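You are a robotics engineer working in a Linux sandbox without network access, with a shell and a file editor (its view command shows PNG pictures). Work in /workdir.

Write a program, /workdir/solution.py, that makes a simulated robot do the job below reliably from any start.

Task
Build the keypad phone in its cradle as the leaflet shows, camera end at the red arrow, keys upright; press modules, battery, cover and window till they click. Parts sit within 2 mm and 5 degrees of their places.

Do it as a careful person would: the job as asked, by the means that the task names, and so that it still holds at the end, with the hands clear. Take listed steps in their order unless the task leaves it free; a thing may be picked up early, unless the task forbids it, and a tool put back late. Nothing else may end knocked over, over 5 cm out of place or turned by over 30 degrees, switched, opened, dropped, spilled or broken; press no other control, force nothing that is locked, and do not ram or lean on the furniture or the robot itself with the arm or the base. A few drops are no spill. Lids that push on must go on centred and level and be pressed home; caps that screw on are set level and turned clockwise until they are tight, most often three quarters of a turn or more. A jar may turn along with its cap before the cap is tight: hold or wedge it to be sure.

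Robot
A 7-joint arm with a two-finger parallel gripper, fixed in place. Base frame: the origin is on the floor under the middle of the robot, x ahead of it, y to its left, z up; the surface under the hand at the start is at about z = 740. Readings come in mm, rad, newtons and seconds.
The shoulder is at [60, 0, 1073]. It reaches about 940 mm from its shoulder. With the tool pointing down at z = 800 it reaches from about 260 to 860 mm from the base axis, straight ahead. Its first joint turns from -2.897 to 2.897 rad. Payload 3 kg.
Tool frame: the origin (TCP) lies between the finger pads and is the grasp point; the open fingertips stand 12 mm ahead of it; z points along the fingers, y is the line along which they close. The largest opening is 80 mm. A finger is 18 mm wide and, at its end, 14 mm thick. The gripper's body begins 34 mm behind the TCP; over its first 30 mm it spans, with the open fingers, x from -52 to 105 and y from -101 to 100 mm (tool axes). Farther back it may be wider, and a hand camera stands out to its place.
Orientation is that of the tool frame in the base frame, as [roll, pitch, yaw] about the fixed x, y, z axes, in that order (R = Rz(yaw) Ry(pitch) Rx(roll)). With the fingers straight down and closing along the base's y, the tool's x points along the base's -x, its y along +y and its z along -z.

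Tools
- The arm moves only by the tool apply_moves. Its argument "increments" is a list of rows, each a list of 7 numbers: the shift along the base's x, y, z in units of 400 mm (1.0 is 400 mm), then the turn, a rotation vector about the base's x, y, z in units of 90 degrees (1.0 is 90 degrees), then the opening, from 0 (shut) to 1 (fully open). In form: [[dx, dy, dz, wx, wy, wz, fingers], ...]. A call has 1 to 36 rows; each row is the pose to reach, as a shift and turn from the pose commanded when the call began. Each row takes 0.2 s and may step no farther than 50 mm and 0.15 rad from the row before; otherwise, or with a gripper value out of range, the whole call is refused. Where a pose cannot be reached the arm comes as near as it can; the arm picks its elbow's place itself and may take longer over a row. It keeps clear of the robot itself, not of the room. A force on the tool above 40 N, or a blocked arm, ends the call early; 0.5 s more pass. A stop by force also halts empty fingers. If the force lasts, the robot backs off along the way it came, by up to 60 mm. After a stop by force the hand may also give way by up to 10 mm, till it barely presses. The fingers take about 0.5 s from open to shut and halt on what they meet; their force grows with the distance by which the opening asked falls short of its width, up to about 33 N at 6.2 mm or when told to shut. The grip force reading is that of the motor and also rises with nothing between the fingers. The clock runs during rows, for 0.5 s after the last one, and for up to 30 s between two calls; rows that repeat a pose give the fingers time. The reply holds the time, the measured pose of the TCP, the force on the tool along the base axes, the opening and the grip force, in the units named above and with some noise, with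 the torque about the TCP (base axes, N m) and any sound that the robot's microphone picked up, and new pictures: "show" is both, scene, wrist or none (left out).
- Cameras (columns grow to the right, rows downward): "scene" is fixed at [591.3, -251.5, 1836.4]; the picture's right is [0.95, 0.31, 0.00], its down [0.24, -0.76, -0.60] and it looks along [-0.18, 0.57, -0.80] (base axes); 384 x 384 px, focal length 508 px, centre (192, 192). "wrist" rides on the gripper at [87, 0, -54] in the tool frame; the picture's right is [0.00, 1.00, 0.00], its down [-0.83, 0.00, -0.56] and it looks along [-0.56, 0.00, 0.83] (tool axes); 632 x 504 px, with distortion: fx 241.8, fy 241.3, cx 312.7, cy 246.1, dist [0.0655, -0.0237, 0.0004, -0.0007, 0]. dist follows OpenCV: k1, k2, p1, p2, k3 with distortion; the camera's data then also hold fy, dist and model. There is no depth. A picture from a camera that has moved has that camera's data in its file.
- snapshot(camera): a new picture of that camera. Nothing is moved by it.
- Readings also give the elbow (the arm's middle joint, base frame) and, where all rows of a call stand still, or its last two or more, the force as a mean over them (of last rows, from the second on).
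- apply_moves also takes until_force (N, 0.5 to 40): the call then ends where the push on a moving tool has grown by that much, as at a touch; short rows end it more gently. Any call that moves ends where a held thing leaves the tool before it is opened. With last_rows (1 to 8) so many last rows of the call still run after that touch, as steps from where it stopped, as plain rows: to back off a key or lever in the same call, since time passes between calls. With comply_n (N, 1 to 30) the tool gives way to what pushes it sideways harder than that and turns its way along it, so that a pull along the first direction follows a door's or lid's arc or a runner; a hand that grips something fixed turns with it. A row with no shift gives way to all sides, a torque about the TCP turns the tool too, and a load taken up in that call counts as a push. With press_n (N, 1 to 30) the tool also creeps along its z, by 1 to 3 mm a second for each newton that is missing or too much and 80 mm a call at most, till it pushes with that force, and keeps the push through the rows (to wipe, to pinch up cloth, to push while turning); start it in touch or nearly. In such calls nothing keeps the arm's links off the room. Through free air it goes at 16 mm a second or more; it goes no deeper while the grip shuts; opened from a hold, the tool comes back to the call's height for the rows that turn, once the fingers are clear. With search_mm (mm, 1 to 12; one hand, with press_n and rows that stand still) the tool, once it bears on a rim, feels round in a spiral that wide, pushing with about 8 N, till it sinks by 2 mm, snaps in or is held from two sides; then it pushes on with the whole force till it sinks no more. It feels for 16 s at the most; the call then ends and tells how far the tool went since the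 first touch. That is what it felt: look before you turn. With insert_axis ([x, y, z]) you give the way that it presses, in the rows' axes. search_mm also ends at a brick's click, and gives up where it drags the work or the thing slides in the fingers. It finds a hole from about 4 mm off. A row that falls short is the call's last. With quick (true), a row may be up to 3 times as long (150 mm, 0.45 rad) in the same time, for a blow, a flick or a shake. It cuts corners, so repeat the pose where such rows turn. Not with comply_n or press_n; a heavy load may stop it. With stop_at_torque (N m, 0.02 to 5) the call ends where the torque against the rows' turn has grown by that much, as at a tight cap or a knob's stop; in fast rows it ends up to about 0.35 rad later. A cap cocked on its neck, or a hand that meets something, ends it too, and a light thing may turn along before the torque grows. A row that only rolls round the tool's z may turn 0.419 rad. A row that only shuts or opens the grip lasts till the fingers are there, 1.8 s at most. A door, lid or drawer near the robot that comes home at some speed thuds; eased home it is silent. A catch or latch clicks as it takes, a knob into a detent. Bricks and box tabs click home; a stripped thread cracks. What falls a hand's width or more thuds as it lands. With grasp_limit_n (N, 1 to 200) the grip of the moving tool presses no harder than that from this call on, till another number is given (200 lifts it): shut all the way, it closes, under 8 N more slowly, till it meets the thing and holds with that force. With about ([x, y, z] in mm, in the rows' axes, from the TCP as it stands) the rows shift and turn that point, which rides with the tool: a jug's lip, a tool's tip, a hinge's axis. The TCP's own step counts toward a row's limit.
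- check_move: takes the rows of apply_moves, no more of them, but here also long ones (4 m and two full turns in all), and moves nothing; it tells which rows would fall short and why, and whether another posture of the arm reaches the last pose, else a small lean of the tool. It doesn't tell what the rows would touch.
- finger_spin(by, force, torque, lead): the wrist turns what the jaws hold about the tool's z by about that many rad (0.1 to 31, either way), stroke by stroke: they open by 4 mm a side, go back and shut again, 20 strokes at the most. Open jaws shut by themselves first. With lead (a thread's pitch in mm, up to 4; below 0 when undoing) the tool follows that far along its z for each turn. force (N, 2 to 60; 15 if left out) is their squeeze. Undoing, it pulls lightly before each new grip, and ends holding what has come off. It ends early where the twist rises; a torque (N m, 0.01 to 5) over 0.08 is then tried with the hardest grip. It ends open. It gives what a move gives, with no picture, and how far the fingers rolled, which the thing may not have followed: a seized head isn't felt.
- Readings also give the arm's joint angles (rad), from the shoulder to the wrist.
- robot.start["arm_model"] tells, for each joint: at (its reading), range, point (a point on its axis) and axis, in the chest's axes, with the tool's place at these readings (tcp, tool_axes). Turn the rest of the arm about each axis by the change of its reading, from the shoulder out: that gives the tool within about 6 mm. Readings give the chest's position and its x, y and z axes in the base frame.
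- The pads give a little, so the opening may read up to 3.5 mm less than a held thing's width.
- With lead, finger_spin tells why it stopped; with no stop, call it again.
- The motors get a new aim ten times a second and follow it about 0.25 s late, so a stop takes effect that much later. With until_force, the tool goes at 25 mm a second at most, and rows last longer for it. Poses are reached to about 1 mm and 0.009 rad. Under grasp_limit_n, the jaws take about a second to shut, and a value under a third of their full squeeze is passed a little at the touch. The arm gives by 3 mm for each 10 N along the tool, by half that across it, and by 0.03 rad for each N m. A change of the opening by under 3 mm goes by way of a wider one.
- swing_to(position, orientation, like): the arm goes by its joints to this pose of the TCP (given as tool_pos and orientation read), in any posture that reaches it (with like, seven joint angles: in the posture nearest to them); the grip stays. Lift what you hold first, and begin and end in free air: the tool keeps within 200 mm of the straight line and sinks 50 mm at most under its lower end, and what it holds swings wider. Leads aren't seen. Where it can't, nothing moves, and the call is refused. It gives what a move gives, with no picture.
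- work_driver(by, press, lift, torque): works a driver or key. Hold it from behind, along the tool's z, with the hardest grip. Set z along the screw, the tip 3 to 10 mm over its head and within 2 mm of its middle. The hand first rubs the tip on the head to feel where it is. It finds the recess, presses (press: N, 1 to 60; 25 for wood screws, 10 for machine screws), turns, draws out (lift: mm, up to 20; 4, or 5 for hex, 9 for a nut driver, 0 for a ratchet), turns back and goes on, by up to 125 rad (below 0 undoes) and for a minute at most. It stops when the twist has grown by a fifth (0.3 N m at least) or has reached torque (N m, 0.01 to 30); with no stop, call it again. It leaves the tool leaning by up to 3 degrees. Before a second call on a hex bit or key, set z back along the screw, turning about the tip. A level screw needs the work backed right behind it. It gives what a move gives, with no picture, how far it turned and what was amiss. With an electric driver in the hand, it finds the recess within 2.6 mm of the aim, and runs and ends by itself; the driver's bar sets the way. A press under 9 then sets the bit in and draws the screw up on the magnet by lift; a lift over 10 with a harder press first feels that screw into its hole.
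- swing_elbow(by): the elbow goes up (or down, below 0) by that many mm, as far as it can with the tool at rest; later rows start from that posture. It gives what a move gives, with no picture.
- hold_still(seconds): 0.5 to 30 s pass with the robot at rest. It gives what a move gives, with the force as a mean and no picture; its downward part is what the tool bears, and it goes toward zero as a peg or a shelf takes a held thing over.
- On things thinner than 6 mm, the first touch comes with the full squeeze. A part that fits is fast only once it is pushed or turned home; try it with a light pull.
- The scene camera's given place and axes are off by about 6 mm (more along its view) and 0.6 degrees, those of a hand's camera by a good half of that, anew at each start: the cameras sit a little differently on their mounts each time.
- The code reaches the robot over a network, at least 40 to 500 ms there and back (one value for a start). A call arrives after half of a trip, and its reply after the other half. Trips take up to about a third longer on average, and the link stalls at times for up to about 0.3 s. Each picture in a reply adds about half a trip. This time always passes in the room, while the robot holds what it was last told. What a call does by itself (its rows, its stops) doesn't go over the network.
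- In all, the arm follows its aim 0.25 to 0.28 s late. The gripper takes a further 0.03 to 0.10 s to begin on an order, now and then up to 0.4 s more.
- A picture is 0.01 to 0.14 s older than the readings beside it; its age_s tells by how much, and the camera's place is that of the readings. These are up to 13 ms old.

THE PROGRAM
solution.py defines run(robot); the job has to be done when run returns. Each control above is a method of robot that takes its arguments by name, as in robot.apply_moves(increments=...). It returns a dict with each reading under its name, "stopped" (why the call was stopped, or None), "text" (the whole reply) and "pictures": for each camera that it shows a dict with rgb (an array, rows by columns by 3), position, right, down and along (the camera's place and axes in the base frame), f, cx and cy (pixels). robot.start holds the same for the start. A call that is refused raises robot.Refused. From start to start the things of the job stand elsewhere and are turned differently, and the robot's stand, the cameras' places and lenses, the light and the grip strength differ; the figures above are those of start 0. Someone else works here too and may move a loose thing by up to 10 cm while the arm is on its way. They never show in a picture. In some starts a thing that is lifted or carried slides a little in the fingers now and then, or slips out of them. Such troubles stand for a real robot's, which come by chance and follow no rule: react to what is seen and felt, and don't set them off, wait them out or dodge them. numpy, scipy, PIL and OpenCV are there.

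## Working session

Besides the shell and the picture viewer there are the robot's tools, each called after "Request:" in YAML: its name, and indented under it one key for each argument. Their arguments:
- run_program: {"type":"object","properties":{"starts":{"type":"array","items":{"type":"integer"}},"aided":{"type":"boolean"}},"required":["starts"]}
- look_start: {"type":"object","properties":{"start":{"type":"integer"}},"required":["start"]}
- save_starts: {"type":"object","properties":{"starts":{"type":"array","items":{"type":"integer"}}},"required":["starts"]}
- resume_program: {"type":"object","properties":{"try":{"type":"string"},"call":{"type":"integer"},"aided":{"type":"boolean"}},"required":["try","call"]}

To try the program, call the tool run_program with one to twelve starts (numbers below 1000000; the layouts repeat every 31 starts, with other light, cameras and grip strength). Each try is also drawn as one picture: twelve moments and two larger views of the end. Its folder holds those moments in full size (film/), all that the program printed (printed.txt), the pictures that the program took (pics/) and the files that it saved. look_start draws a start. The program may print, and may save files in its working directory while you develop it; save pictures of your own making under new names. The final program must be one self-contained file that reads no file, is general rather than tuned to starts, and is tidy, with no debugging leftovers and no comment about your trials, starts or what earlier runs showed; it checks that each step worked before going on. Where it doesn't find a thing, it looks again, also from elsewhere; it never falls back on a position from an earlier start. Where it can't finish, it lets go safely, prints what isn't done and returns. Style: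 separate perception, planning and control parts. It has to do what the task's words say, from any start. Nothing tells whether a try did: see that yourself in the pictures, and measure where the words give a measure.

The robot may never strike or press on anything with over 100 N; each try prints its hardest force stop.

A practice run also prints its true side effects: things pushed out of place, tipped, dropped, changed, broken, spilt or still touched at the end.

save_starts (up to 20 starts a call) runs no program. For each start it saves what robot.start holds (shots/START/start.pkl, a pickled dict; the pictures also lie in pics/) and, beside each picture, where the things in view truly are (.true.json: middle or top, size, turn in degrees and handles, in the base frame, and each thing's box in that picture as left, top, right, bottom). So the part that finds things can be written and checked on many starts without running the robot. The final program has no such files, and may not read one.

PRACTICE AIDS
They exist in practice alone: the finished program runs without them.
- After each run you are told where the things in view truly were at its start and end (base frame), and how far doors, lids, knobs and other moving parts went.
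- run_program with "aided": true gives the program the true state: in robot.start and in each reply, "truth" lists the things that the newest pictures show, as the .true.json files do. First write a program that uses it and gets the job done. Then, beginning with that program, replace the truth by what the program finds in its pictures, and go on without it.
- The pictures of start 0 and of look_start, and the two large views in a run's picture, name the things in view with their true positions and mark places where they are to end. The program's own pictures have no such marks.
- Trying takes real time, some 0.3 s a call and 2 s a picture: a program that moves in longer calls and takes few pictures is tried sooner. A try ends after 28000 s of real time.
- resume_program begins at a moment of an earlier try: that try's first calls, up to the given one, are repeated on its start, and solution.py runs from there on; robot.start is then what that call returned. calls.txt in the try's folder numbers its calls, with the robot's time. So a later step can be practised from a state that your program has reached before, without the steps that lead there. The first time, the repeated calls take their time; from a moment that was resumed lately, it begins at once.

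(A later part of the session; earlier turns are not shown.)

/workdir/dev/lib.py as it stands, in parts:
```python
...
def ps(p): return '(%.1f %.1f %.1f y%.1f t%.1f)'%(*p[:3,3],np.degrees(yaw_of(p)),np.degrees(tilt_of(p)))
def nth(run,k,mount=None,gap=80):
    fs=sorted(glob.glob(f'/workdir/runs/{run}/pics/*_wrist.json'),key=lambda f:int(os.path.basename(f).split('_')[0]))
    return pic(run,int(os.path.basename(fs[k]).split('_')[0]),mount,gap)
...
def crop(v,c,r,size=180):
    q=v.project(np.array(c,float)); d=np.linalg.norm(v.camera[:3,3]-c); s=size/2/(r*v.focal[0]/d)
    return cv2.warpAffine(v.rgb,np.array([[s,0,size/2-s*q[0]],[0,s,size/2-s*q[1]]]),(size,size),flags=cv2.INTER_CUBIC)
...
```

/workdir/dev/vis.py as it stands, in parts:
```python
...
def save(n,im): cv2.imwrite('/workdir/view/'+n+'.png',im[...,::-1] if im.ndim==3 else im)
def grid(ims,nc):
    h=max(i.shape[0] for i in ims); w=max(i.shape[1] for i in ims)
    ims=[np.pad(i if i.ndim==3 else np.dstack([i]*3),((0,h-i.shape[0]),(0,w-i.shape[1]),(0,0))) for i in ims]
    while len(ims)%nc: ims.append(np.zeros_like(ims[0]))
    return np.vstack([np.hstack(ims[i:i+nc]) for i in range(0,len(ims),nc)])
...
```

```bash
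cd /workdir; cat src/d_search.py; grep -n -A8 "^WINDOW" src/b_models.py; sed -n 1,95p src/b_models.py
```

```text
def grid_points(pose, half_width, half_length, scale):
    """A raster of points in the pose's xy plane, `scale` to the mm; columns run along x and rows along y."""
    x, y = (np.arange(-int(half * scale), int(half * scale) + 1) / scale for half in (half_width, half_length))
    return pose[:3, 3] + x[None, :, None] * pose[:3, 0] + y[:, None, None] * pose[:3, 1]


def tones(colours, dark):
    """Brightness and two hues, on a log scale so that the strength of the light only shifts the first."""
    r, g, b = np.moveaxis(np.log(np.maximum(colours, 0) + dark), -1, 0)
    return np.array([(r + g + b) / 3, 0.9 * (r - b), 1.2 * (g - (r + b) / 2)], np.float32)


def top_view(view, points, scale):
    """The tones that a view shows on a raster of points, and which of the points it sees."""
    distance = np.linalg.norm(points[len(points) // 2, points.shape[1] // 2] - view.camera[:3, 3])
    colours = view.sample(view.project(points), blur=0.6 * view.focal[0] / distance / scale)
    seen = view.sees(points[::3, ::3]).repeat(3, 0).repeat(3, 1)[:len(points), :points.shape[1]]
    return tones(colours, 0.07 * view.white), seen


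@lru_cache(maxsize=100)
def painting(shape, scale):
    """The shape's colours from above, and how much brightness and hue count at each point."""
    half = shape.size[:2] / 2 + max(3.5, 1.5 / scale)
    points = grid_points(np.eye(4), *(half + 1 / scale), 4 * scale)[..., :2]
    layers = np.zeros((*points.shape[:2], 5), np.float32)
    layers[..., :3], layers[..., 3] = shape.surround[0], shape.surround[1] * (np.abs(points) < half).all(-1)
    for face in shape.faces:
        beyond = np.abs(points - (face.x, face.y)) - (face.width / 2, face.length / 2) + face.radius
        inside = np.linalg.norm(np.maximum(beyond, 0), axis=-1) <= face.radius
        layers[inside] = (*face.colour, 1, 1) if face.colour else (0.9, 0.9, 0.9, 0.2, 0)
    for (x, y), letter in shape.legend:
        ink = np.zeros(layers.shape[:2], np.uint8)
        font = cv2.FONT_HERSHEY_SIMPLEX, scale
        width, height = cv2.getTextSize(letter, *font, 1)[0]
        corner = (np.array([x, y]) - points[0, 0]) * 4 * scale - (width / 2, height / 2)
        cv2.putText(ink, letter, corner.round().astype(int).tolist(), *font, 1, round(3 * scale), bottomLeftOrigin=True)
        layers[ink > 0, :3] = BLACK
    return cv2.GaussianBlur(layers, (0, 0), 3)


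def template(shape, yaw, scale):
    """The painting turned by yaw: its tones, and the weights of brightness and hue."""
    layers, turn = painting(shape, scale), level((0, 0, 0), yaw)[:2, :2]
    middle = (np.array(layers.shape[1::-1]) - 1) / 2
    half = (np.abs(turn) @ middle / 4).astype(int)
    layers = cv2.warpAffine(layers, np.c_[turn / 4, half - turn @ middle / 4], tuple((2 * half + 1).tolist()))
    look, light, hue = tones(layers[..., :3], 0.1), layers[..., 3].copy(), layers[..., 4].copy()
    look[0] -= np.average(look[0], weights=light)
    return look, light, hue


def slide(image, kernel):
    sums = cv2.matchTemplate(image, kernel, cv2.TM_CCORR)
    return np.pad(sums, [(n // 2, n // 2) for n in kernel.shape])


def search(view, shape, centre, radius, yaws=None, scale=None, count=3, slope=(0, 0, 0)):
    """The best places for a shape within the radius of the centre, as (score, pose); it lies level or at the slope.

    The score is 1 for a perfect likeness and 0 where bare ground explains the picture as well."""
    scale = scale or shape.scale
    if yaws is None:
        steps = int(np.clip(max(shape.size) * scale, 16, 48)) // 4 * 4
        yaws = np.arange(steps // shape.symmetry) * 2 * np.pi / steps
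    plane = frame(centre + shape.face_z * UP, slope)
    ray = plane[:3, 3] - view.camera[:3, 3]
    margin = np.hypot(*shape.size[:2]) / 2 + 5 / scale + 5
    reach = radius * np.linalg.norm(ray) / max(-ray @ plane[:3, 2], 0.4 * np.linalg.norm(ray)) + margin
    points = grid_points(plane, reach, reach, scale)
    points -= (points[..., 2:] - plane[2, 3]) * ray / ray[2]
    (bright, *hues), seen = top_view(view, points, scale)
    if not seen.any():
        return []
    bright = np.where(seen, bright - np.median(bright[seen]), np.float32(0))
    vivid = sum(hue * hue for hue in hues)
    best, turned = np.zeros(seen.shape, np.float32), np.zeros(seen.shape)
    for yaw in yaws:
        look, light, inside = template(shape, yaw, scale)
        ring = np.clip(light - inside, 0, 0.2)
        ground = [slide(hue, ring) / ring.sum() for hue in hues]
        energy = (slide(bright * bright, light) - slide(bright, light) ** 2 / light.sum() + np.sum(light * look[0] ** 2)
                  + slide(vivid, inside + ring) - ring.sum() * sum(g * g for g in ground) + np.sum(inside * look[1:] ** 2))
        shared = slide(bright, light * look[0]) + sum(slide(hue, inside * own) for hue, own in zip(hues, look[1:]))
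        explained = sum(g * (slide(hue, inside) + np.sum(inside * own) - g * inside.sum())
                        for g, hue, own in zip(ground, hues, look[1:]))
        score = 1 - (energy - 2 * shared) / (energy - 2 * np.maximum(explained, 0))
        turned[score > best] = yaw
        best = np.maximum(best, score)
    best[~seen | (np.linalg.norm(points[..., :2] - centre[:2], axis=-1) > radius)] = 0
    if not best.any():
        return []
    cells = np.argwhere((best > 0.5 * best.max()) & (best == cv2.dilate(best, np.ones((7, 7)))))
    cells = sorted(map(tuple, cells), key=lambda cell: -best[cell])[:count]
    return [(float(best[cell]), frame(points[cell], slope) @ level(-shape.face_z * UP, turned[cell])) for cell in cells]


def search_anywhere(view, shape, *where, **how):
    """Like search, for light and for dark ground."""
    found = search(view, shape, *where, **how) + search(view, on_dark(shape), *where, **how)
    return sorted(found, key=lambda guess: -guess[0])


def right_way_round(views, shape, pose):
    """How well the views agree with what tells the shape's two ends apart, from -1 to 1."""
    look, _, weight = template(shape, 0.0, shape.scale)
    model = (look - look[:, ::-1, ::-1]) * weight * weight[::-1, ::-1]
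    half = (np.array(weight.shape[::-1]) // 2 + 0.5) / shape.scale
    points = grid_points(pose @ frame(shape.face_z * UP), *half, shape.scale)
    shared, size = 0.0, 1e-9
    for view in (view for view in views if view.faces(pose)):
        picture, seen = top_view(view, points, shape.scale)
        both = seen & seen[::-1, ::-1]
        shared += np.sum((picture - picture[:, ::-1, ::-1]) * model * both)
        size += np.sum(model ** 2 * both)
    return float(np.clip(shared / size, -1, 1))


def slid_pose(shape, held, before, after):
    """The pose in the tool frame of a held part, from how its upper face has moved since an earlier view."""
    solid = painting(shape, shape.scale)[..., 4] > 0.5
    face = (np.argwhere(solid)[:, ::-1] - np.array(solid.shape[::-1]) // 2) / (4 * shape.scale)
    face = np.c_[face, np.full(len(face), shape.face_z)]
    face = face[before.sees(carry(before.tool @ held, face))]
    face = face[np.random.default_rng(0).permutation(len(face))[:1000]]
    if len(face) < 20:
        return held
    lever, pivot = max(shape.size) / 2, frame((0, 0, TIP - 2))
    shifts = np.linspace(-7.5, 7.5, 51)
    poses = [held] + [pivot @ frame((along, 0, 0), (0, swing / lever, 0)) @ inverse(pivot) @ held
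                      for along, swing in product(shifts, shifts[1::2] if lever > 20 else [0])]
    pixels = before.project(carry_all(before.tool @ np.array(poses), face))
    change = (tones(after.sample(pixels, 0.6), 0.07 * after.white)
              - tones(before.sample(pixels[:1], 0.6), 0.07 * before.white))
    # The light falls differently once the hand has turned, so an even rise across the face doesn't count.
    change[0] -= change[0] @ np.linalg.pinv(face).T @ face.T
    change[1:] -= np.median(change[1:], axis=2, keepdims=True) / 2
    costs = np.minimum(np.linalg.norm(change, axis=0), 0.5).mean(1)
    return poses[costs.argmin()] if costs.min() < 0.88 * costs[0] else held


def candidates(view, shape, centre, radius, spread, count=5):
    """Places where the view may show the shape, each fitted to the edges there and rated from 0 to 1."""
    bodies = []
    for _, pose in search(view, shape, centre, radius, count=count):
        yaws = yaw_of(pose) + np.linspace(-1, 1, 5) * min(0.2, 3 / shape.scale / max(shape.size))
        for score, pose in search(view, shape, pose[:3, 3], 2 / shape.scale, yaws, 1.6 * shape.scale, count=1):
            body, = fit([Body(shape, pose, spread)], [view], (3, 2, 1.5))
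            body.rating = np.sqrt(score * body.match)
            bodies.append(body)
    return sorted(bodies, key=lambda body: -body.rating)


SLOPES = [deg(tilt) * heading(2 * np.pi * k / count) for tilt, count in ((28, 6), (52, 10)) for k in range(count)]


def guesses(view, shape, centre, radius):
    """Rough poses in which the view may show a part that has fallen: level, leaning or tumbled; as (score, pose)."""
    rises = [np.linalg.norm(slope) * shape.size[0] for slope in SLOPES]
    leaning = [(score * np.sqrt(pose[2, 2]), pose) for slope, rise in zip(SLOPES, rises) if rise < 45
               for score, pose in search(view, shape, centre + 0.3 * rise * UP, radius, count=1, slope=slope)]
    plain = [found for blank in blanks(shape) for found in search_anywhere(view, blank, centre, radius, count=1)]
    return search_anywhere(view, shape, centre, radius, count=2) + sorted(leaning, key=lambda guess: -guess[0])[:4] + plain


def grouped(found, shape):
    """The poses of the guesses in groups that lie at one place, the likeliest first."""
    groups = []
    for _, pose in sorted(found, key=lambda guess: -guess[0]):
        group = next((group for group in groups if apart(group[0], pose) < 6 + max(shape.size) / 4), None)
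        if group:
            group.append(pose)
        else:
            groups.append([pose])
    return groups


def blurred(view, near, by):
    """The white-balanced picture, blurred by so many mm at the distance of a point."""
    pixels = by * view.focal[0] / np.linalg.norm(view.camera[:3, 3] - near)
    return cv2.GaussianBlur(view.rgb / view.mount.tint.astype(np.float32), (0, 0), pixels)


def colours_at(picture, pixels):
    return cv2.remap(picture, pixels.astype(np.float32), None, cv2.INTER_LINEAR, borderMode=cv2.BORDER_REPLICATE)


def edginess(views, shape, near, width):
    """A function that rates many poses at once, by the contrast over `width` to either side of the shape's edges."""
    some = np.random.default_rng(0).permutation(len(shape.points))[:200]
    points, normals, contrasts = shape.points[some], shape.normals[some], shape.contrasts[some].astype(np.float32)
    pairs, signed = np.vstack([points - width * normals, points + width * normals]), contrasts.any(1)
    rays = [view.camera[:3, 3] - near for view in views]
    pictures = [blurred(view, near, 0.7 * width) for view in views]

    def rate(poses):
        total = 0
        for view, ray, picture in zip(views, rays, pictures):
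            inner, outer = np.split(colours_at(picture, view.project(carry_all(poses, pairs))), 2, 1)
            fall = (inner - outer) / ((inner + outer).mean(-1, keepdims=True) / 2 + 40)
            response = np.where(signed, np.sum(fall * contrasts, -1), np.linalg.norm(fall, axis=-1))
            total = total + (np.tanh(response / 0.3) @ np.where(signed, 1, 0.4)) * (poses[:, :3, 2] @ ray > 0)
        return total
    return rate


# A small part as a box about its middle.  plain: points on its faces, with their normals; mark: points on the mark
# that it has on top, then as many beside that; edges: points on its edges, with the summed normals of the faces there.
Skin = namedtuple("Skin", "plain normals mark edges corners")


@lru_cache(maxsize=10)
def skin_of(shape):
    half, mark = shape.size / 2, shape.faces[1]
    points = np.stack(np.meshgrid(*(np.linspace(-h, h, int(2.2 * np.sqrt(h)) + 3) for h in half)), -1).reshape(-1, 3)
    normals = np.sign(points) * (np.abs(points) > half - 1e-6)
    on_face, on_edge = (np.abs(normals).sum(1) == count for count in (1, 2))
    on_face &= (np.abs(points[:, :2]) > (mark.width / 2 + 0.7, mark.length / 2 + 0.7)).any(1) | (points[:, 2] < 0)
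    across = np.r_[np.array([-0.35, -0.12, 0.12, 0.35]) * mark.width, np.array([-1, -1, 1, 1]) * (half[0] / 2 + mark.width / 4)]
    marked = np.array([(x, y * mark.length, half[2]) for x in across for y in (-0.2, 0.2)])
    return Skin(points[on_face], normals[on_face], marked, points[on_edge], normals[on_edge])


def likeness(colours, model, normals):
    """How like the model's colour each of the colours is, if the light is even across each face of a box."""
    together = np.float32(normals @ normals.T > 0.5)
    gain = colours @ model / np.dot(model, model) @ (together / together.sum(0))
    shaded = np.clip(gain, 0.15, 2.2)[..., None] * model
    error = np.linalg.norm(colours - shaded, axis=-1) / (np.linalg.norm(shaded, axis=-1) + 0.3)
    return np.exp(-(error / 0.2) ** 2)


def markedness(colours, shape):
    """How clearly the colours on and beside the place of a small part's mark show that mark, from 0 to about 1."""
    body, mark = (tones(np.array(face.colour), 0.1) for face in shape.faces)
    on, beside = (part.mean(-1) for part in np.split(tones(colours, 0.02), 2, -1))
    share = (mark - body) @ (on - beside) / np.sum((mark - body) ** 2)
    gain = 4 if shape is EARPIECE else 1.8      # its black slot shows only faintly on a shaded face
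    return 1.15 * np.tanh(gain * np.maximum(share, 0))


def solidity(views, shape, near, width, relief):
    """A function that rates many poses of a tumbled small part at once, from 0 to 1: by its colours on the faces that
    each view would show, by the contrast over `width` to either side of its outline, and by whether it rests on something."""
    skin = skin_of(shape)
    unmarked = 0.4 if shape is CAMERA else 0.85     # many things look like plain steel
    pictures = [blurred(view, near, 0.3 * width) / view.white for view in views]

    def rate(poses):
        poses = poses @ frame(shape.size[2] / 2 * UP)
        alike, shown, marked, mark_shown, distinct = 0, 1e-9, 0.2 * unmarked, 0.2, 0
        for view, picture in zip(views, pictures):
            rays = unit(np.einsum("pi,pij->pj", view.camera[:3, 3] - poses[:, :3, 3], poses[:, :3, :3]))
            across = np.cross(1 - np.abs(skin.corners), rays[:, None])
            across = width * unit(across * np.sum(across * skin.corners, -1, keepdims=True))
            plain, mark, inner, outer = (colours_at(picture, view.project(carry_all(poses, points)))
                                         for points in (skin.plain, skin.mark, skin.edges - across, skin.edges + across))
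            weights, weight = np.maximum(rays @ skin.normals.T - 0.15, 0), np.maximum(rays[:, 2] - 0.15, 0)
            alike += np.mean(weights * likeness(plain, shape.faces[0].colour, skin.normals), 1)
            shown += weights.mean(1)
            marked += weight * markedness(mark, shape)
            mark_shown += weight
            contrast = np.linalg.norm(inner - outer, axis=-1) / ((inner + outer).mean(-1) / 2 + 0.2)
            distinct += np.average(np.tanh(contrast / 0.4), 1, np.sum(skin.corners * rays[:, None] > 0, -1) == 1)
        outline_points = carry_all(poses, skin.edges)
        gap = np.quantile(outline_points[..., 2] - relief.at(outline_points), 0.1, axis=1)
        return (alike / shown * np.sqrt(marked / mark_shown * distinct / len(views))
                * (0.7 + 0.3 * np.exp(-(gap / 4) ** 2)) * (poses[:, 2, 2] < 0.7))
    return rate


def climb(rate, pose, pivot, spread, rounds=6, brood=100):
    """(rating, pose) at the best that a swarm of poses finds, drawn each round like the best of the round before."""
    chance, centre = np.random.default_rng(0), carry(pose, pivot)
    mean, scatter = np.zeros(6), np.diag(np.square(spread))
    for _ in range(rounds):
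        steps = np.vstack([mean, chance.multivariate_normal(mean, scatter, brood - 1, method="cholesky")])
        poses = np.tile(pose, (brood, 1, 1))
        poses[:, :3, :3] = Rotation.from_rotvec(steps[:, 3:]).as_matrix() @ pose[:3, :3]
        poses[:, :3, 3] = centre + steps[:, :3] - poses[:, :3, :3] @ pivot
        ratings = rate(poses)
        best = steps[np.argsort(-ratings)[:brood // 8]]
        scatter = 0.2 * scatter + 0.8 * (best - mean).T @ (best - mean) / len(best)
        mean = best.mean(0)
    return ratings.max(), poses[ratings.argmax()]


def pinpoint(shape, poses, views):
    """The body that best explains the edges in views from several sides, starting from rough poses."""
    near, pivot, spread = poses[0][:3, 3], shape.face_z * UP, np.array([2, 2, 7, 0.2, 0.2, 0.1])
    rough, fine = (edginess(views, shape, near, width) for width in (2, 0.8))
    best = sorted((climb(rough, pose, pivot, spread) for pose in poses), key=lambda found: -found[0])[:6]
    starts = [climb(fine, pose, pivot, spread / 2.5)[1] for _, pose in best] + [pose for pose in poses if tilt_of(pose) < 0.01]
    bodies = [Body(shape, pose, (5, 5, 5, 0.3, 0.3, 0.3)) for pose in starts]
    return max((fit([body], views, (3, 2, 1.5, 1.5))[0] for body in bodies), key=lambda body: body.match)
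164:WINDOW = Shape("screen window", (44, 38, 2), [
165-    Face(0, 0, 43.9, 37.9, 1, 2.1, 2, (0.18, 0.19, 0.2), DARK),
166-    Face(0, 0, 38.1, 32.2, 0, 2.2, 0, None, BRIGHT)], symmetry=2, surround=(0.8, 0.7))
167-
168-
# ======================================================================================
# Shape models
# ======================================================================================
# A part's frame lies in the middle of its underside, with y towards the phone's camera end.

WHITE, PALE, STEEL = (1.2, 1.2, 1.2), (1.0, 1.0, 1.0), (0.8, 0.8, 0.82)
SHADE, BLACK, CREAM = (0.5, 0.5, 0.5), (0.25, 0.26, 0.28), (1.1, 1.08, 0.95)
RED, GREEN, BLUE = (0.95, 0.24, 0.23), (0.24, 0.49, 0.3), (0.19, 0.26, 0.5)
ORANGE, YELLOW = (0.92, 0.5, 0.14), (1.05, 0.85, 0.08)

BRIGHT, DARK, ANY = (1, 1, 1), (-1, -1, -1), (0, 0, 0)
REDDER, GREENER, BLUER = (2, -1, -1), (-1, 2, -1), (-1, 0, 1)
WARMER, LESS_RED = (1, 0, -1), (-2, 1, 1)

# A rounded rectangle seen from above.  z: height of its upper edge; step: how far it stands
# above (+) or lies below (-) what is around it; contrast: how its colour differs from that
# (None: no usable edge); colour: relative to the parts boards' grey (None: see-through);
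# sides: which of its sides show as edges.
Face = namedtuple("Face", "x y width length radius z step colour contrast sides", defaults=["xy"])


def outline(face, spacing):
    """Points along the edge of a face, with their outward normals."""
    a, b, r = face.width / 2, face.length / 2, face.radius
    points, normals = [], []
    for nx, ny, half, out in ((1, 0, b, a), (-1, 0, b, a), (0, 1, a, b), (0, -1, a, b)):
        span = half - max(r, 0.7)
        count = int(np.ceil(2 * span / spacing)) if span > 0.2 and "yx"[nx != 0] in face.sides else 0
        for i in range(count):
            along = span * ((2 * i + 1) / count - 1)
            points.append((nx * out + abs(ny) * along, ny * out + abs(nx) * along))
            normals.append((nx, ny))
    arcs = int(r * np.pi / 2 / spacing + 0.5) if r >= 2 else 0
    for i in range(4 * arcs):
        n = heading((i + 0.5) * np.pi / 2 / arcs)[:2]
        points.append(np.sign(n) * (a - r, b - r) + r * n)
        normals.append(n)
    return np.reshape(points, (-1, 2)) + (face.x, face.y), np.reshape(normals, (-1, 2))


class Shape:
    """What a thing looks like: its faces, and the edge points taken from them.

    blocks: the boxes of which it is made, if one is too rough; surround: the usual brightness around it
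    and how much that counts; scale: points to the mm with which to search for it; legend: its print;
    small: whether it may come to lie on its side or back if it falls."""

    def __init__(self, name, size, faces, symmetry=1, blocks=(), surround=(0.85, 0.2), scale=None, legend=(), small=False):
        self.name, self.size, self.faces, self.symmetry = name, np.array(size, float), faces, symmetry
        self.blocks, self.surround, self.legend, self.small = blocks, surround, legend, small
        self.scale = scale or float(np.clip(22 / np.sqrt(size[0] * size[1]), 0.3, 0.8))
        spacing = float(np.clip(max(size) / 40, 1.0, 2.5))
        rows = []
        for face in faces:
            if face.contrast is not None:
                for p, n in zip(*outline(face, spacing)):
                    rows.append([*p, face.z, *n, 0, face.step, *face.contrast])
        rows = np.array(rows, float)
        self.points, self.normals, self.steps = rows[:, :3], rows[:, 3:6], rows[:, 6]
        self.contrasts = unit(rows[:, 7:])
        self.face_z = float(np.median(self.points[:, 2]))

    def box(self, pose, margin=0.0):
        half = self.size[:2] / 2 + margin
        return Box(pose, (*-half, 0.0), (*half, self.size[2]))

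    def boxes(self, pose):
        return [Box(pose, *block) for block in self.blocks] or [self.box(pose)]


@lru_cache(maxsize=40)
def on_dark(shape):
    """The shape as it is searched for on the wood or in the shell, rather than on a parts board."""
    other = copy(shape)
    other.surround = 0.35, shape.surround[1]
    return other


@lru_cache(maxsize=20)
def blanks(shape):
    """The plain boxes that a small part looks like from above when it lies on its side or on its back."""
    width, length, height = shape.size
    sizes = [(width, height, length), (width, length, height)] if shape.small else []
    return [Shape(shape.name, (x, y, z), [Face(0, 0, x, y, 0.5, z, z, shape.faces[0].colour, ANY)], 2) for x, y, z in sizes]


def block(x, y, width, length, top, bottom=0.0):
    return (x - width / 2, y - length / 2, bottom), (x + width / 2, y + length / 2, top)


def pocket(y, width, length):
    return Face(0, y, width + 0.55, length + 0.55, 0, 4.5, -1.8, (0.2, 0.2, 0.22), WARMER)


CRADLE = Shape("cradle", (84, 164, 18), [
```

```bash
cd /workdir/dev; export OMP_NUM_THREADS=1 OPENBLAS_NUM_THREADS=1; ls ../runs/041_start90/pics | head -30 | tr '\n' ' '; python - <<'E'
from lib import *
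run='041_start90'
fs=sorted(glob.glob(f'/workdir/runs/{run}/pics/*_wrist.json'),key=lambda f:int(os.path.basename(f).split('_')[0]))
print(len(fs))
ims=[]
for k in range(78,126):
    v=nth(run,k); print(k,os.path.basename(fs[k]),ps(v.tool))
    im=crop(v,np.array([428,516,758.]),55,200); cv2.putText(im,str(k),(3,15),0,.5,(255,0,255),1); ims.append(im)
save('w90',grid(ims,8))
E
```

```text
000_scene.json 000_scene.png 000_wrist.json 000_wrist.png 001_wrist.json 001_wrist.png 002_wrist.json 002_wrist.png 004_wrist.json 004_wrist.png 005_wrist.json 005_wrist.png 007_wrist.json 007_wrist.png 008_wrist.json 008_wrist.png 010_wrist.json 010_wrist.png 012_wrist.json 012_wrist.png 019_wrist.json 019_wrist.png 021_wrist.json 021_wrist.png 022_wrist.json 022_wrist.png 024_wrist.json 024_wrist.png 025_wrist.json 025_wrist.png 225
78 309_wrist.json (380.2 523.1 789.3 y-135.2 t179.6)
79 310_wrist.json (424.1 566.4 802.9 y-135.1 t179.8)
80 311_wrist.json (392.5 412.7 796.3 y-135.1 t179.8)
81 312_wrist.json (347.6 369.2 778.0 y-138.0 t179.9)
82 315_wrist.json (348.4 369.4 769.8 y-138.5 t179.9)
83 316_wrist.json (357.7 501.2 787.6 y-134.9 t179.9)
84 336_wrist.json (357.9 501.7 789.4 y-134.9 t179.8)
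85 337_wrist.json (401.8 545.2 803.7 y-134.9 t179.8)
86 338_wrist.json (518.9 526.1 787.3 y-134.8 t179.8)
87 340_wrist.json (475.6 482.7 769.2 y-138.4 t179.7)
88 343_wrist.json (475.3 482.9 761.4 y-138.3 t180.0)
89 344_wrist.json (381.1 524.1 792.7 y-134.8 t179.6)
90 363_wrist.json (380.9 524.7 789.2 y-134.8 t179.9)
91 364_wrist.json (425.0 568.1 803.0 y-134.8 t179.9)
92 365_wrist.json (593.6 458.3 794.7 y-135.2 t179.8)
93 366_wrist.json (550.0 413.9 775.1 y-138.5 t179.8)
94 369_wrist.json (549.7 414.2 766.3 y-138.5 t179.8)
95 370_wrist.json (407.8 539.1 793.2 y-135.1 t179.8)
96 373_wrist.json (258.7 662.7 956.9 y-134.8 t162.0)
97 374_wrist.json (520.3 401.5 957.8 y-134.8 t162.0)
98 376_wrist.json (487.6 561.6 871.5 y-135.1 t161.8)
99 377_wrist.json (444.8 588.8 813.8 y-135.1 t179.8)
100 378_wrist.json (401.4 545.0 817.1 y162.9 t179.9)
101 379_wrist.json (401.2 545.0 816.6 y-77.4 t179.9)
102 380_wrist.json (401.8 544.7 817.3 y42.8 t180.0)
103 381_wrist.json (488.0 597.2 800.1 y-134.7 t179.8)
104 382_wrist.json (444.4 553.1 803.7 y160.5 t179.9)
105 383_wrist.json (444.5 553.3 803.2 y-79.9 t179.7)
106 385_wrist.json (444.9 553.2 803.4 y39.9 t179.8)
107 386_wrist.json (453.0 630.7 799.9 y-134.9 t179.7)
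108 387_wrist.json (408.8 587.1 802.4 y164.3 t179.9)
109 388_wrist.json (409.0 586.2 803.6 y-75.9 t179.9)
110 389_wrist.json (408.8 587.3 803.1 y44.3 t179.8)
111 390_wrist.json (421.0 579.8 871.0 y-75.0 t162.1)
112 391_wrist.json (465.7 567.9 793.4 y-134.9 t180.0)
113 393_wrist.json (422.2 523.1 796.7 y160.3 t179.7)
114 394_wrist.json (421.9 523.1 797.5 y-79.8 t179.7)
115 395_wrist.json (421.7 523.6 797.0 y40.2 t179.7)
116 397_wrist.json (258.7 663.7 966.7 y-134.8 t162.2)
117 398_wrist.json (324.3 725.0 831.7 y135.1 t179.7)
118 399_wrist.json (279.0 764.7 796.1 y179.1 t180.0)
119 400_wrist.json (279.4 764.3 807.4 y-60.9 t179.9)
120 402_wrist.json (279.7 764.7 816.1 y58.9 t179.9)
121 403_wrist.json (192.0 617.3 793.2 y-135.0 t179.9)
122 404_wrist.json (148.0 573.5 795.9 y-173.9 t180.0)
123 405_wrist.json (148.2 573.3 796.0 y-53.7 t179.9)
124 406_wrist.json (148.7 573.2 796.6 y66.4 t179.6)
125 408_wrist.json (520.0 402.2 966.3 y-134.8 t162.2)
```

View /workdir/view/w90.png

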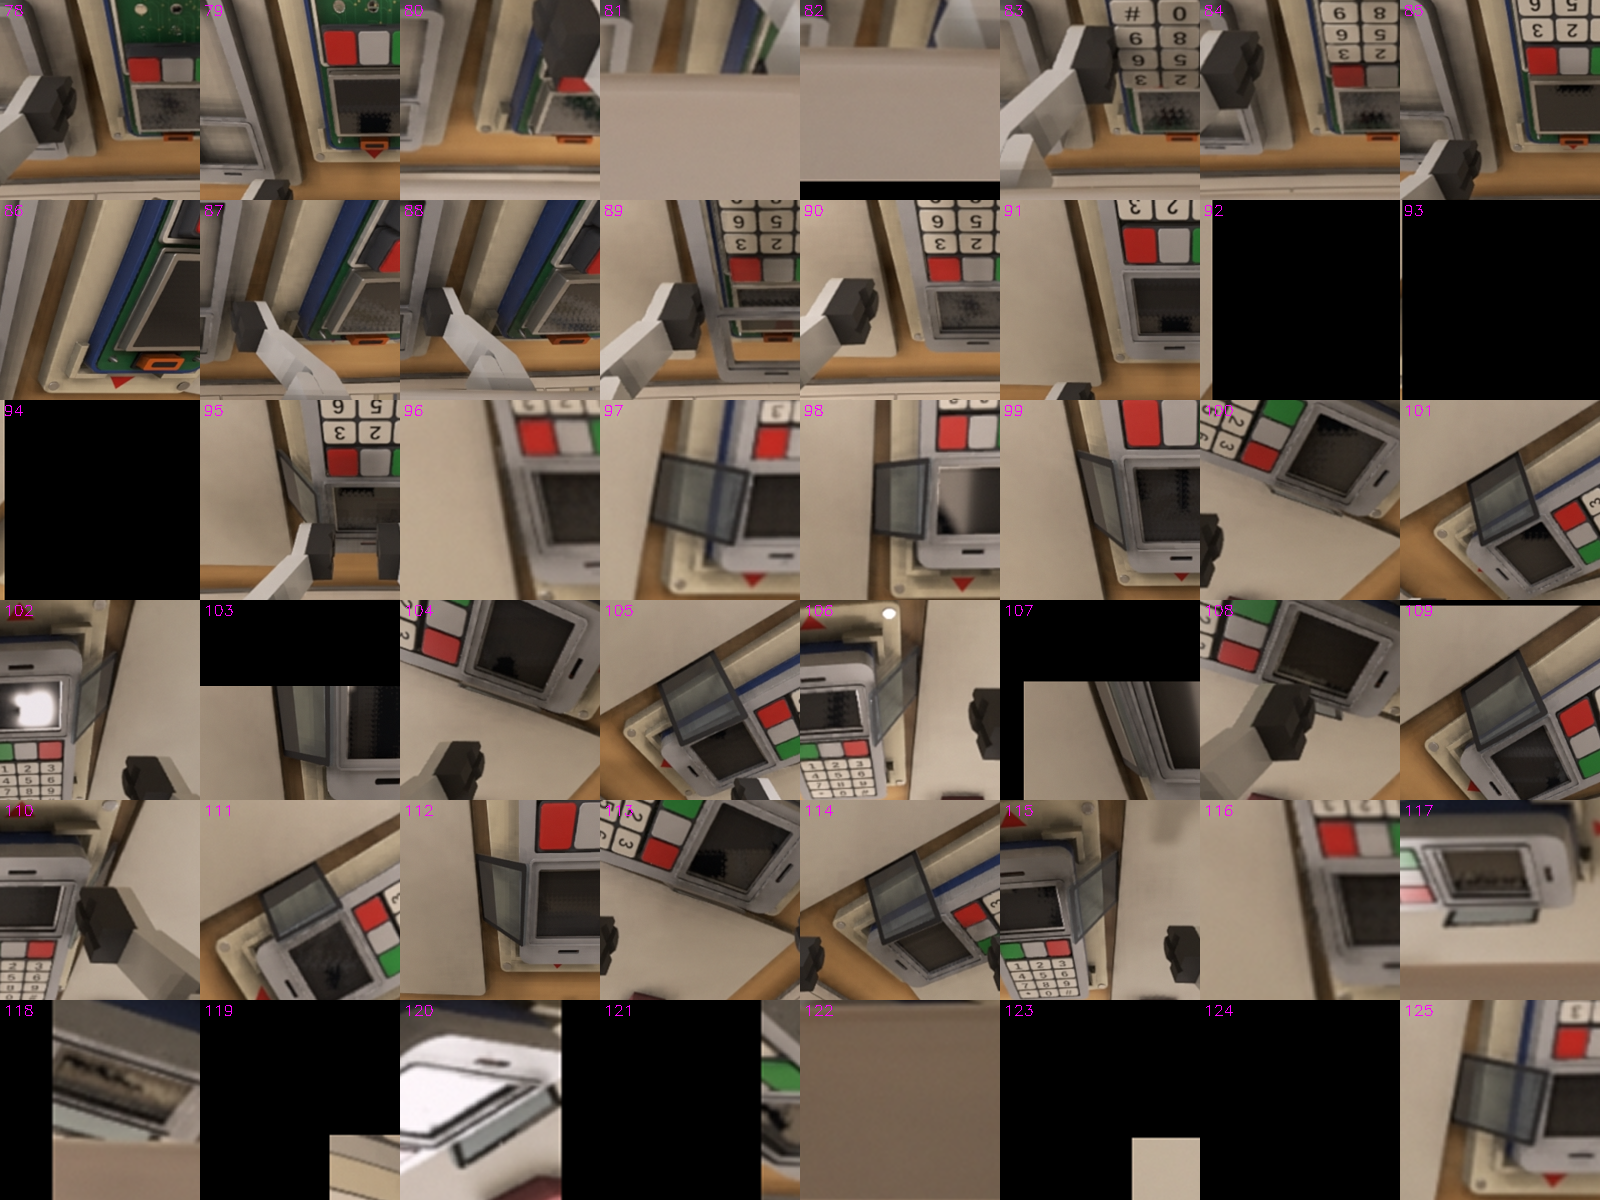

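```bash
cd /workdir/dev; export OMP_NUM_THREADS=1 OPENBLAS_NUM_THREADS=1; cat ../src/c_perception.py | sed -n 1,212p; python - <<'E'
from lib import *
run='041_start90'
for k in range(0,12): print(k,ps(nth(run,k).tool))
E
```

```text
# ======================================================================================
# Perception
# ======================================================================================

# Where the hand camera is said to sit in the tool frame; its true seat is calibrated at each start.
CAMERA_SEAT = frame((86.6, 0, -53.65), [[0, -0.82688, -0.56238], [1, 0, 0], [0, -0.56238, 0.82688]])
TIP = 12.0                  # the fingertips stand this far ahead of the TCP
FINGER_WIDTH, FINGER_THICKNESS = 18.0, 14.0


def finger_boxes(tool, gap, margin=0.0):
    """The two fingertips and the shanks behind them."""
    boxes = []
    for side in (0, np.pi):
        pose = tool @ level((0, 0, 0), side)
        half, inner = FINGER_WIDTH / 2 + margin, gap / 2
        boxes.append(Box(pose, (-half, inner - margin, -7), (half, inner + FINGER_THICKNESS + margin, TIP + margin)))
        boxes.append(Box(pose, (-half - 2, inner + 5, -22), (half + 2, inner + 25, -5)))
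        boxes.append(Box(pose, (-half - 3, inner + 12, -40), (half + 3, inner + 29, -22)))
    return boxes


class Mount:
    """How the hand camera sits off its given place, and the colour of the light."""

    def __init__(self):
        self.error = np.eye(4)
        self.tint = np.ones(3)


class View:
    """A picture of the hand camera with all that is needed to project into it."""

    def __init__(self, picture, gap, mount):
        self.rgb, self.gap, self.mount = picture["rgb"], gap, mount
        self.fine = self.rgb.astype(np.uint16) * 256
        self.white = float(np.percentile(self.rgb[:320:4, ::4, 1], 75))
        axes = np.column_stack([picture[k] for k in ("right", "down", "along")])
        self.given = frame(picture["position"], Rotation.from_matrix(axes).as_matrix())
        self.tool = self.given @ inverse(CAMERA_SEAT)
        self.focal = np.array([picture["f"], picture.get("fy", picture["f"])])
        self.centre = np.array([picture["cx"], picture["cy"]])
        self.distortion = picture.get("dist", np.zeros(5))
        self.blockers = finger_boxes(self.tool, gap, 0.7) + [Box(self.tool, (-55, -105, -64), (45, 105, -35))]

    @property
    def camera(self):
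        return self.given @ self.mount.error

    def project(self, points):
        p = carry(inverse(self.camera), points)
        depth = np.maximum(p[..., 2], 1e-3)
        x, y = np.clip(p[..., 0] / depth, -1.6, 1.6), np.clip(p[..., 1] / depth, -1.3, 1.3)
        k1, k2, p1, p2, k3 = self.distortion
        r2 = x * x + y * y
        k = 1 + r2 * (k1 + r2 * (k2 + r2 * k3))
        bent = np.stack([x * k + 2 * p1 * x * y + p2 * (r2 + 2 * x * x),
                         y * k + p1 * (r2 + 2 * y * y) + 2 * p2 * x * y], -1)
        return bent * self.focal + self.centre

    def sees(self, points, blockers=()):
        pixels = self.project(points)
        rows, columns = self.rgb.shape[:2]
        seen = ((pixels > 3) & (pixels < (columns - 4, rows - 45))).all(-1)
        eye = self.camera[:3, 3]
        for box in [*self.blockers, *blockers]:
            seen &= ~hidden_by(box, eye, points)
        return seen

    def faces(self, pose):
        """Whether the camera looks onto the upper side of something at this pose, and not just along it."""
        ray = self.camera[:3, 3] - pose[:3, 3]
        return ray @ pose[:3, 2] > 0.3 * np.linalg.norm(ray)

    def sample(self, pixels, blur=0.0):
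        """White-balanced colours at these pixels (an array of rows by columns by 2)."""
        pixels = pixels.astype(np.float32)
        image = cv2.GaussianBlur(self.fine, (0, 0), min(blur, 6)) if blur > 0.4 else self.fine
        colours = cv2.remap(image, pixels[..., 0], pixels[..., 1], cv2.INTER_CUBIC, borderMode=cv2.BORDER_REPLICATE)
        return colours / (256 * self.mount.tint).astype(np.float32)


# A thing whose pose is being fitted.  prior and spread: where it is expected, and how surely
# (shifts and turns in its own axes).
class Body:
    def __init__(self, shape, pose, spread, prior=None):
        self.shape, self.pose = shape, pose
        self.prior = pose if prior is None else prior
        self.spread = np.array(spread, float)
        self.match = self.rating = 0.0


FLAT = (10, 10, 0.002, 2e-5, 2e-5, 0.3)
LYING = (10, 10, 6, 0.02, 0.02, 0.3)
LOOSE = (10, 10, 6, 0.15, 0.15, 0.3)
STEADY = (3, 3, 0.5, 0.03, 0.03, 0.1)
Edges = namedtuple("Edges", "index points across target weight expected response")


def find_edges(view, body, reach, blockers=()):
    """Looks up to `reach` pixels to either side of each of the body's visible edge points."""
    shape, pose = body.shape, body.pose
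    eye = carry(inverse(pose), view.camera[:3, 3])
    wall_seen = np.sum((eye - shape.points) * shape.normals, 1) * shape.steps > 0
    foot = shape.points - np.abs(shape.steps)[:, None] * UP - 0.2 * (shape.steps < 0)[:, None] * shape.normals
    tangent = np.cross(UP, shape.normals)
    top_px = view.project(carry(pose, shape.points))
    along = view.project(carry(pose, shape.points + 0.1 * tangent)) - top_px
    along /= np.maximum(np.linalg.norm(along, axis=1), 1e-9)[:, None]
    across = np.c_[along[:, 1], -along[:, 0]]
    outward = view.project(carry(pose, shape.points + 0.1 * shape.normals)) - top_px
    across *= np.sign(np.sum(across * outward, 1))[:, None]
    wall_px = np.abs(np.sum((view.project(carry(pose, foot)) - top_px) * across, 1))

    # A coloured wall ends at its foot; a grey one gives two edges, of use only where they coincide.
    by_hue = (np.abs(shape.contrasts.sum(1)) < 0.1) & shape.contrasts.any(1)
    points = np.where((wall_seen & by_hue)[:, None], foot, shape.points)
    slim = wall_seen & ~by_hue & (wall_px < 0.8)
    points = np.where(slim[:, None], (foot + shape.points) / 2, points)
    usable = (~wall_seen | by_hue | slim) & view.faces(pose)
    just_outside = points + 0.3 * (shape.steps > 0)[:, None] * shape.normals
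    usable &= view.sees(carry(pose, just_outside), [*blockers, *(Box(pose, *block) for block in shape.blocks)])
    index = np.flatnonzero(usable)
    points, across, along = points[index], across[index], along[index]
    if not len(index):
        return Edges(index, points, across, np.zeros(0), np.zeros(0), 0, None)

    pixels = view.project(carry(pose, points))
    steps = np.arange(-reach - 1, reach + 1.01, 0.25)
    line = pixels[:, None] + steps[None, :, None] * across[:, None]
    profile = view.sample(np.concatenate([line - along[:, None], line, line + along[:, None]]))
    profile = profile.reshape(3, len(index), -1, 3).mean(0)
    fall = (profile[:, :-6] - profile[:, 6:]) / (profile.mean((1, 2))[:, None, None] + 40)
    contrasts = shape.contrasts[index]
    response = np.where(contrasts.any(1)[:, None], np.einsum("nsc,nc->ns", fall, contrasts),
                        np.linalg.norm(fall, axis=2))
    middle, places = response[:, 1:-1], steps[4:-4]
    peaks = (middle >= response[:, :-2]) & (middle > response[:, 2:]) & (middle > 0.035)
    rating = np.where(peaks, middle * np.exp(-0.5 * (places / (0.6 * reach)) ** 2), 0)
    best, rows = rating.argmax(1), np.arange(len(index))
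    before, peak, after = (response[rows, best + k] for k in range(3))
    place = places[best] + 0.125 * (before - after) / np.minimum(before - 2 * peak + after, -1e-9)
    weight = np.where(peaks[rows, best], np.minimum(peak / 0.2, 1) ** 2, 0)
    target = np.sum(pixels * across, 1) + np.where(weight > 0, place, 0)
    return Edges(index, points, across, target, weight, len(index), middle)


def edge_errors(view, body, edges):
    """Distances in pixels from the model's edges to those found, and how they change with each point's place."""
    world = carry(body.pose, edges.points)
    moved = view.project(world[None] + 0.01 * np.vstack([np.zeros(3), np.eye(3)])[:, None])
    values = np.sum(moved * edges.across, 2)
    return values[0] - edges.target, (values[1:] - values[0]).T / 0.01, world


def vote(body, views, shift, turn, blockers=()):
    """Moves the body by up to `shift` (x, y, z) and `turn` to where most of its edges find a strong response."""
    lever = np.hypot(*body.shape.size[:2]) / 2
    limits = np.array([*shift, turn * lever])
    axes = [np.linspace(-limit, limit, 2 * int(min(np.ceil(limit / 0.5), 8)) + 1) for limit in limits]
    moves = np.stack(np.meshgrid(*axes), -1).reshape(-1, 4).astype(np.float32)
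    score = np.zeros(len(moves))
    for view in views:
        reach = np.ceil(np.linalg.norm(limits) * view.focal[0] / np.linalg.norm(view.camera[:3, 3] - body.pose[:3, 3]))
        edges = find_edges(view, body, reach + 1, blockers)
        if edges.expected:
            _, slope, world = edge_errors(view, body, edges)
            swing = np.cross(world - body.pose[:3, 3], slope) @ body.pose[:3, 2] / lever
            middle = edges.response.shape[1] // 2
            strength = np.sqrt(np.clip(edges.response, 0, 0.5))
            for rates, profile in zip(np.c_[slope @ body.pose[:3, :3], swing], strength):
                score += profile[np.clip(4 * moves @ rates + middle + 0.5, 0, 2 * middle).astype(int)]
    best = moves[np.argmax(score - 1e-3 * np.linalg.norm(moves, axis=1))]
    body.pose = body.pose @ level(best[:3], best[3] / lever)
    return body


def fit(bodies, views, reaches=(5, 3, 2, 1.5), blockers=(), calibrate=False):
    """Moves the bodies (and, to calibrate, the camera on its mount) till their edges lie on those in the views."""
    mount, size = views[0].mount, 6 * len(bodies) + 6
    mount_spread = np.array([6, 6, 10, 0.012, 0.012, 0.012]) if calibrate else np.full(6, 1e-9)
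    for reach in reaches:
        found = [(i, view, find_edges(view, body, reach, blockers)) for i, body in enumerate(bodies) for view in views]
        found = [item for item in found if item[2].expected]
        for _ in range(3):
            normal, gradient = np.zeros((size, size)), np.zeros(size)
            for i, view, edges in found:
                body, camera = bodies[i], view.camera
                error, slope, world = edge_errors(view, body, edges)
                jacobian = np.hstack([
                    slope @ body.pose[:3, :3], np.cross(world - body.pose[:3, 3], slope) @ body.pose[:3, :3],
                    -slope @ camera[:3, :3], -np.cross(world - camera[:3, 3], slope) @ camera[:3, :3]])
                weight = edges.weight / (1 + (error / (0.25 * reach)) ** 2) / 0.7 ** 2
                slots = np.r_[6 * i:6 * i + 6, size - 6:size]
                normal[np.ix_(slots, slots)] += jacobian.T @ (weight[:, None] * jacobian)
                gradient[slots] += jacobian.T @ (weight * error)
            spread = np.concatenate([body.spread for body in bodies] + [mount_spread])
            drift = np.concatenate([offset(body.pose, body.prior) for body in bodies]
                                   + [offset(mount.error, np.eye(4)) * calibrate])
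            step = -np.linalg.solve(normal + np.diag(spread ** -2.0), gradient + drift / spread ** 2)
            for i, body in enumerate(bodies):
                body.pose = body.pose @ frame(step[6 * i:6 * i + 3], step[6 * i + 3:6 * i + 6])
            if calibrate:
                mount.error = mount.error @ frame(step[-6:-3], step[-3:])
    for i, body in enumerate(bodies):
        mine = [(view, edges) for k, view, edges in found if k == i]
        hits = sum(np.sum((np.abs(edge_errors(view, body, edges)[0]) < 0.7) & (edges.weight > 0))
                   for view, edges in mine)
        body.match = hits / max(sum(edges.expected for _, edges in mine), 0.15 * len(body.shape.points))
    return bodies


0 (374.2 236.7 1077.2 y-179.8 t180.0)
1 (376.3 486.1 1022.1 y-127.6 t162.1)
2 (259.3 663.5 957.1 y-134.7 t161.9)
3 (522.4 402.7 957.2 y-134.8 t162.2)
4 (446.6 443.1 958.0 y165.1 t162.2)
5 (300.3 587.1 958.7 y-74.7 t161.9)
6 (358.2 572.8 851.3 y-65.2 t180.0)
7 (430.1 501.0 850.7 y154.9 t179.9)
8 (420.2 562.0 850.7 y-134.9 t179.9)
9 (148.0 764.3 784.4 y-134.9 t180.0)
10 (139.6 755.7 880.5 y-134.8 t171.0)
11 (147.3 764.1 795.8 y-134.9 t179.8)
```

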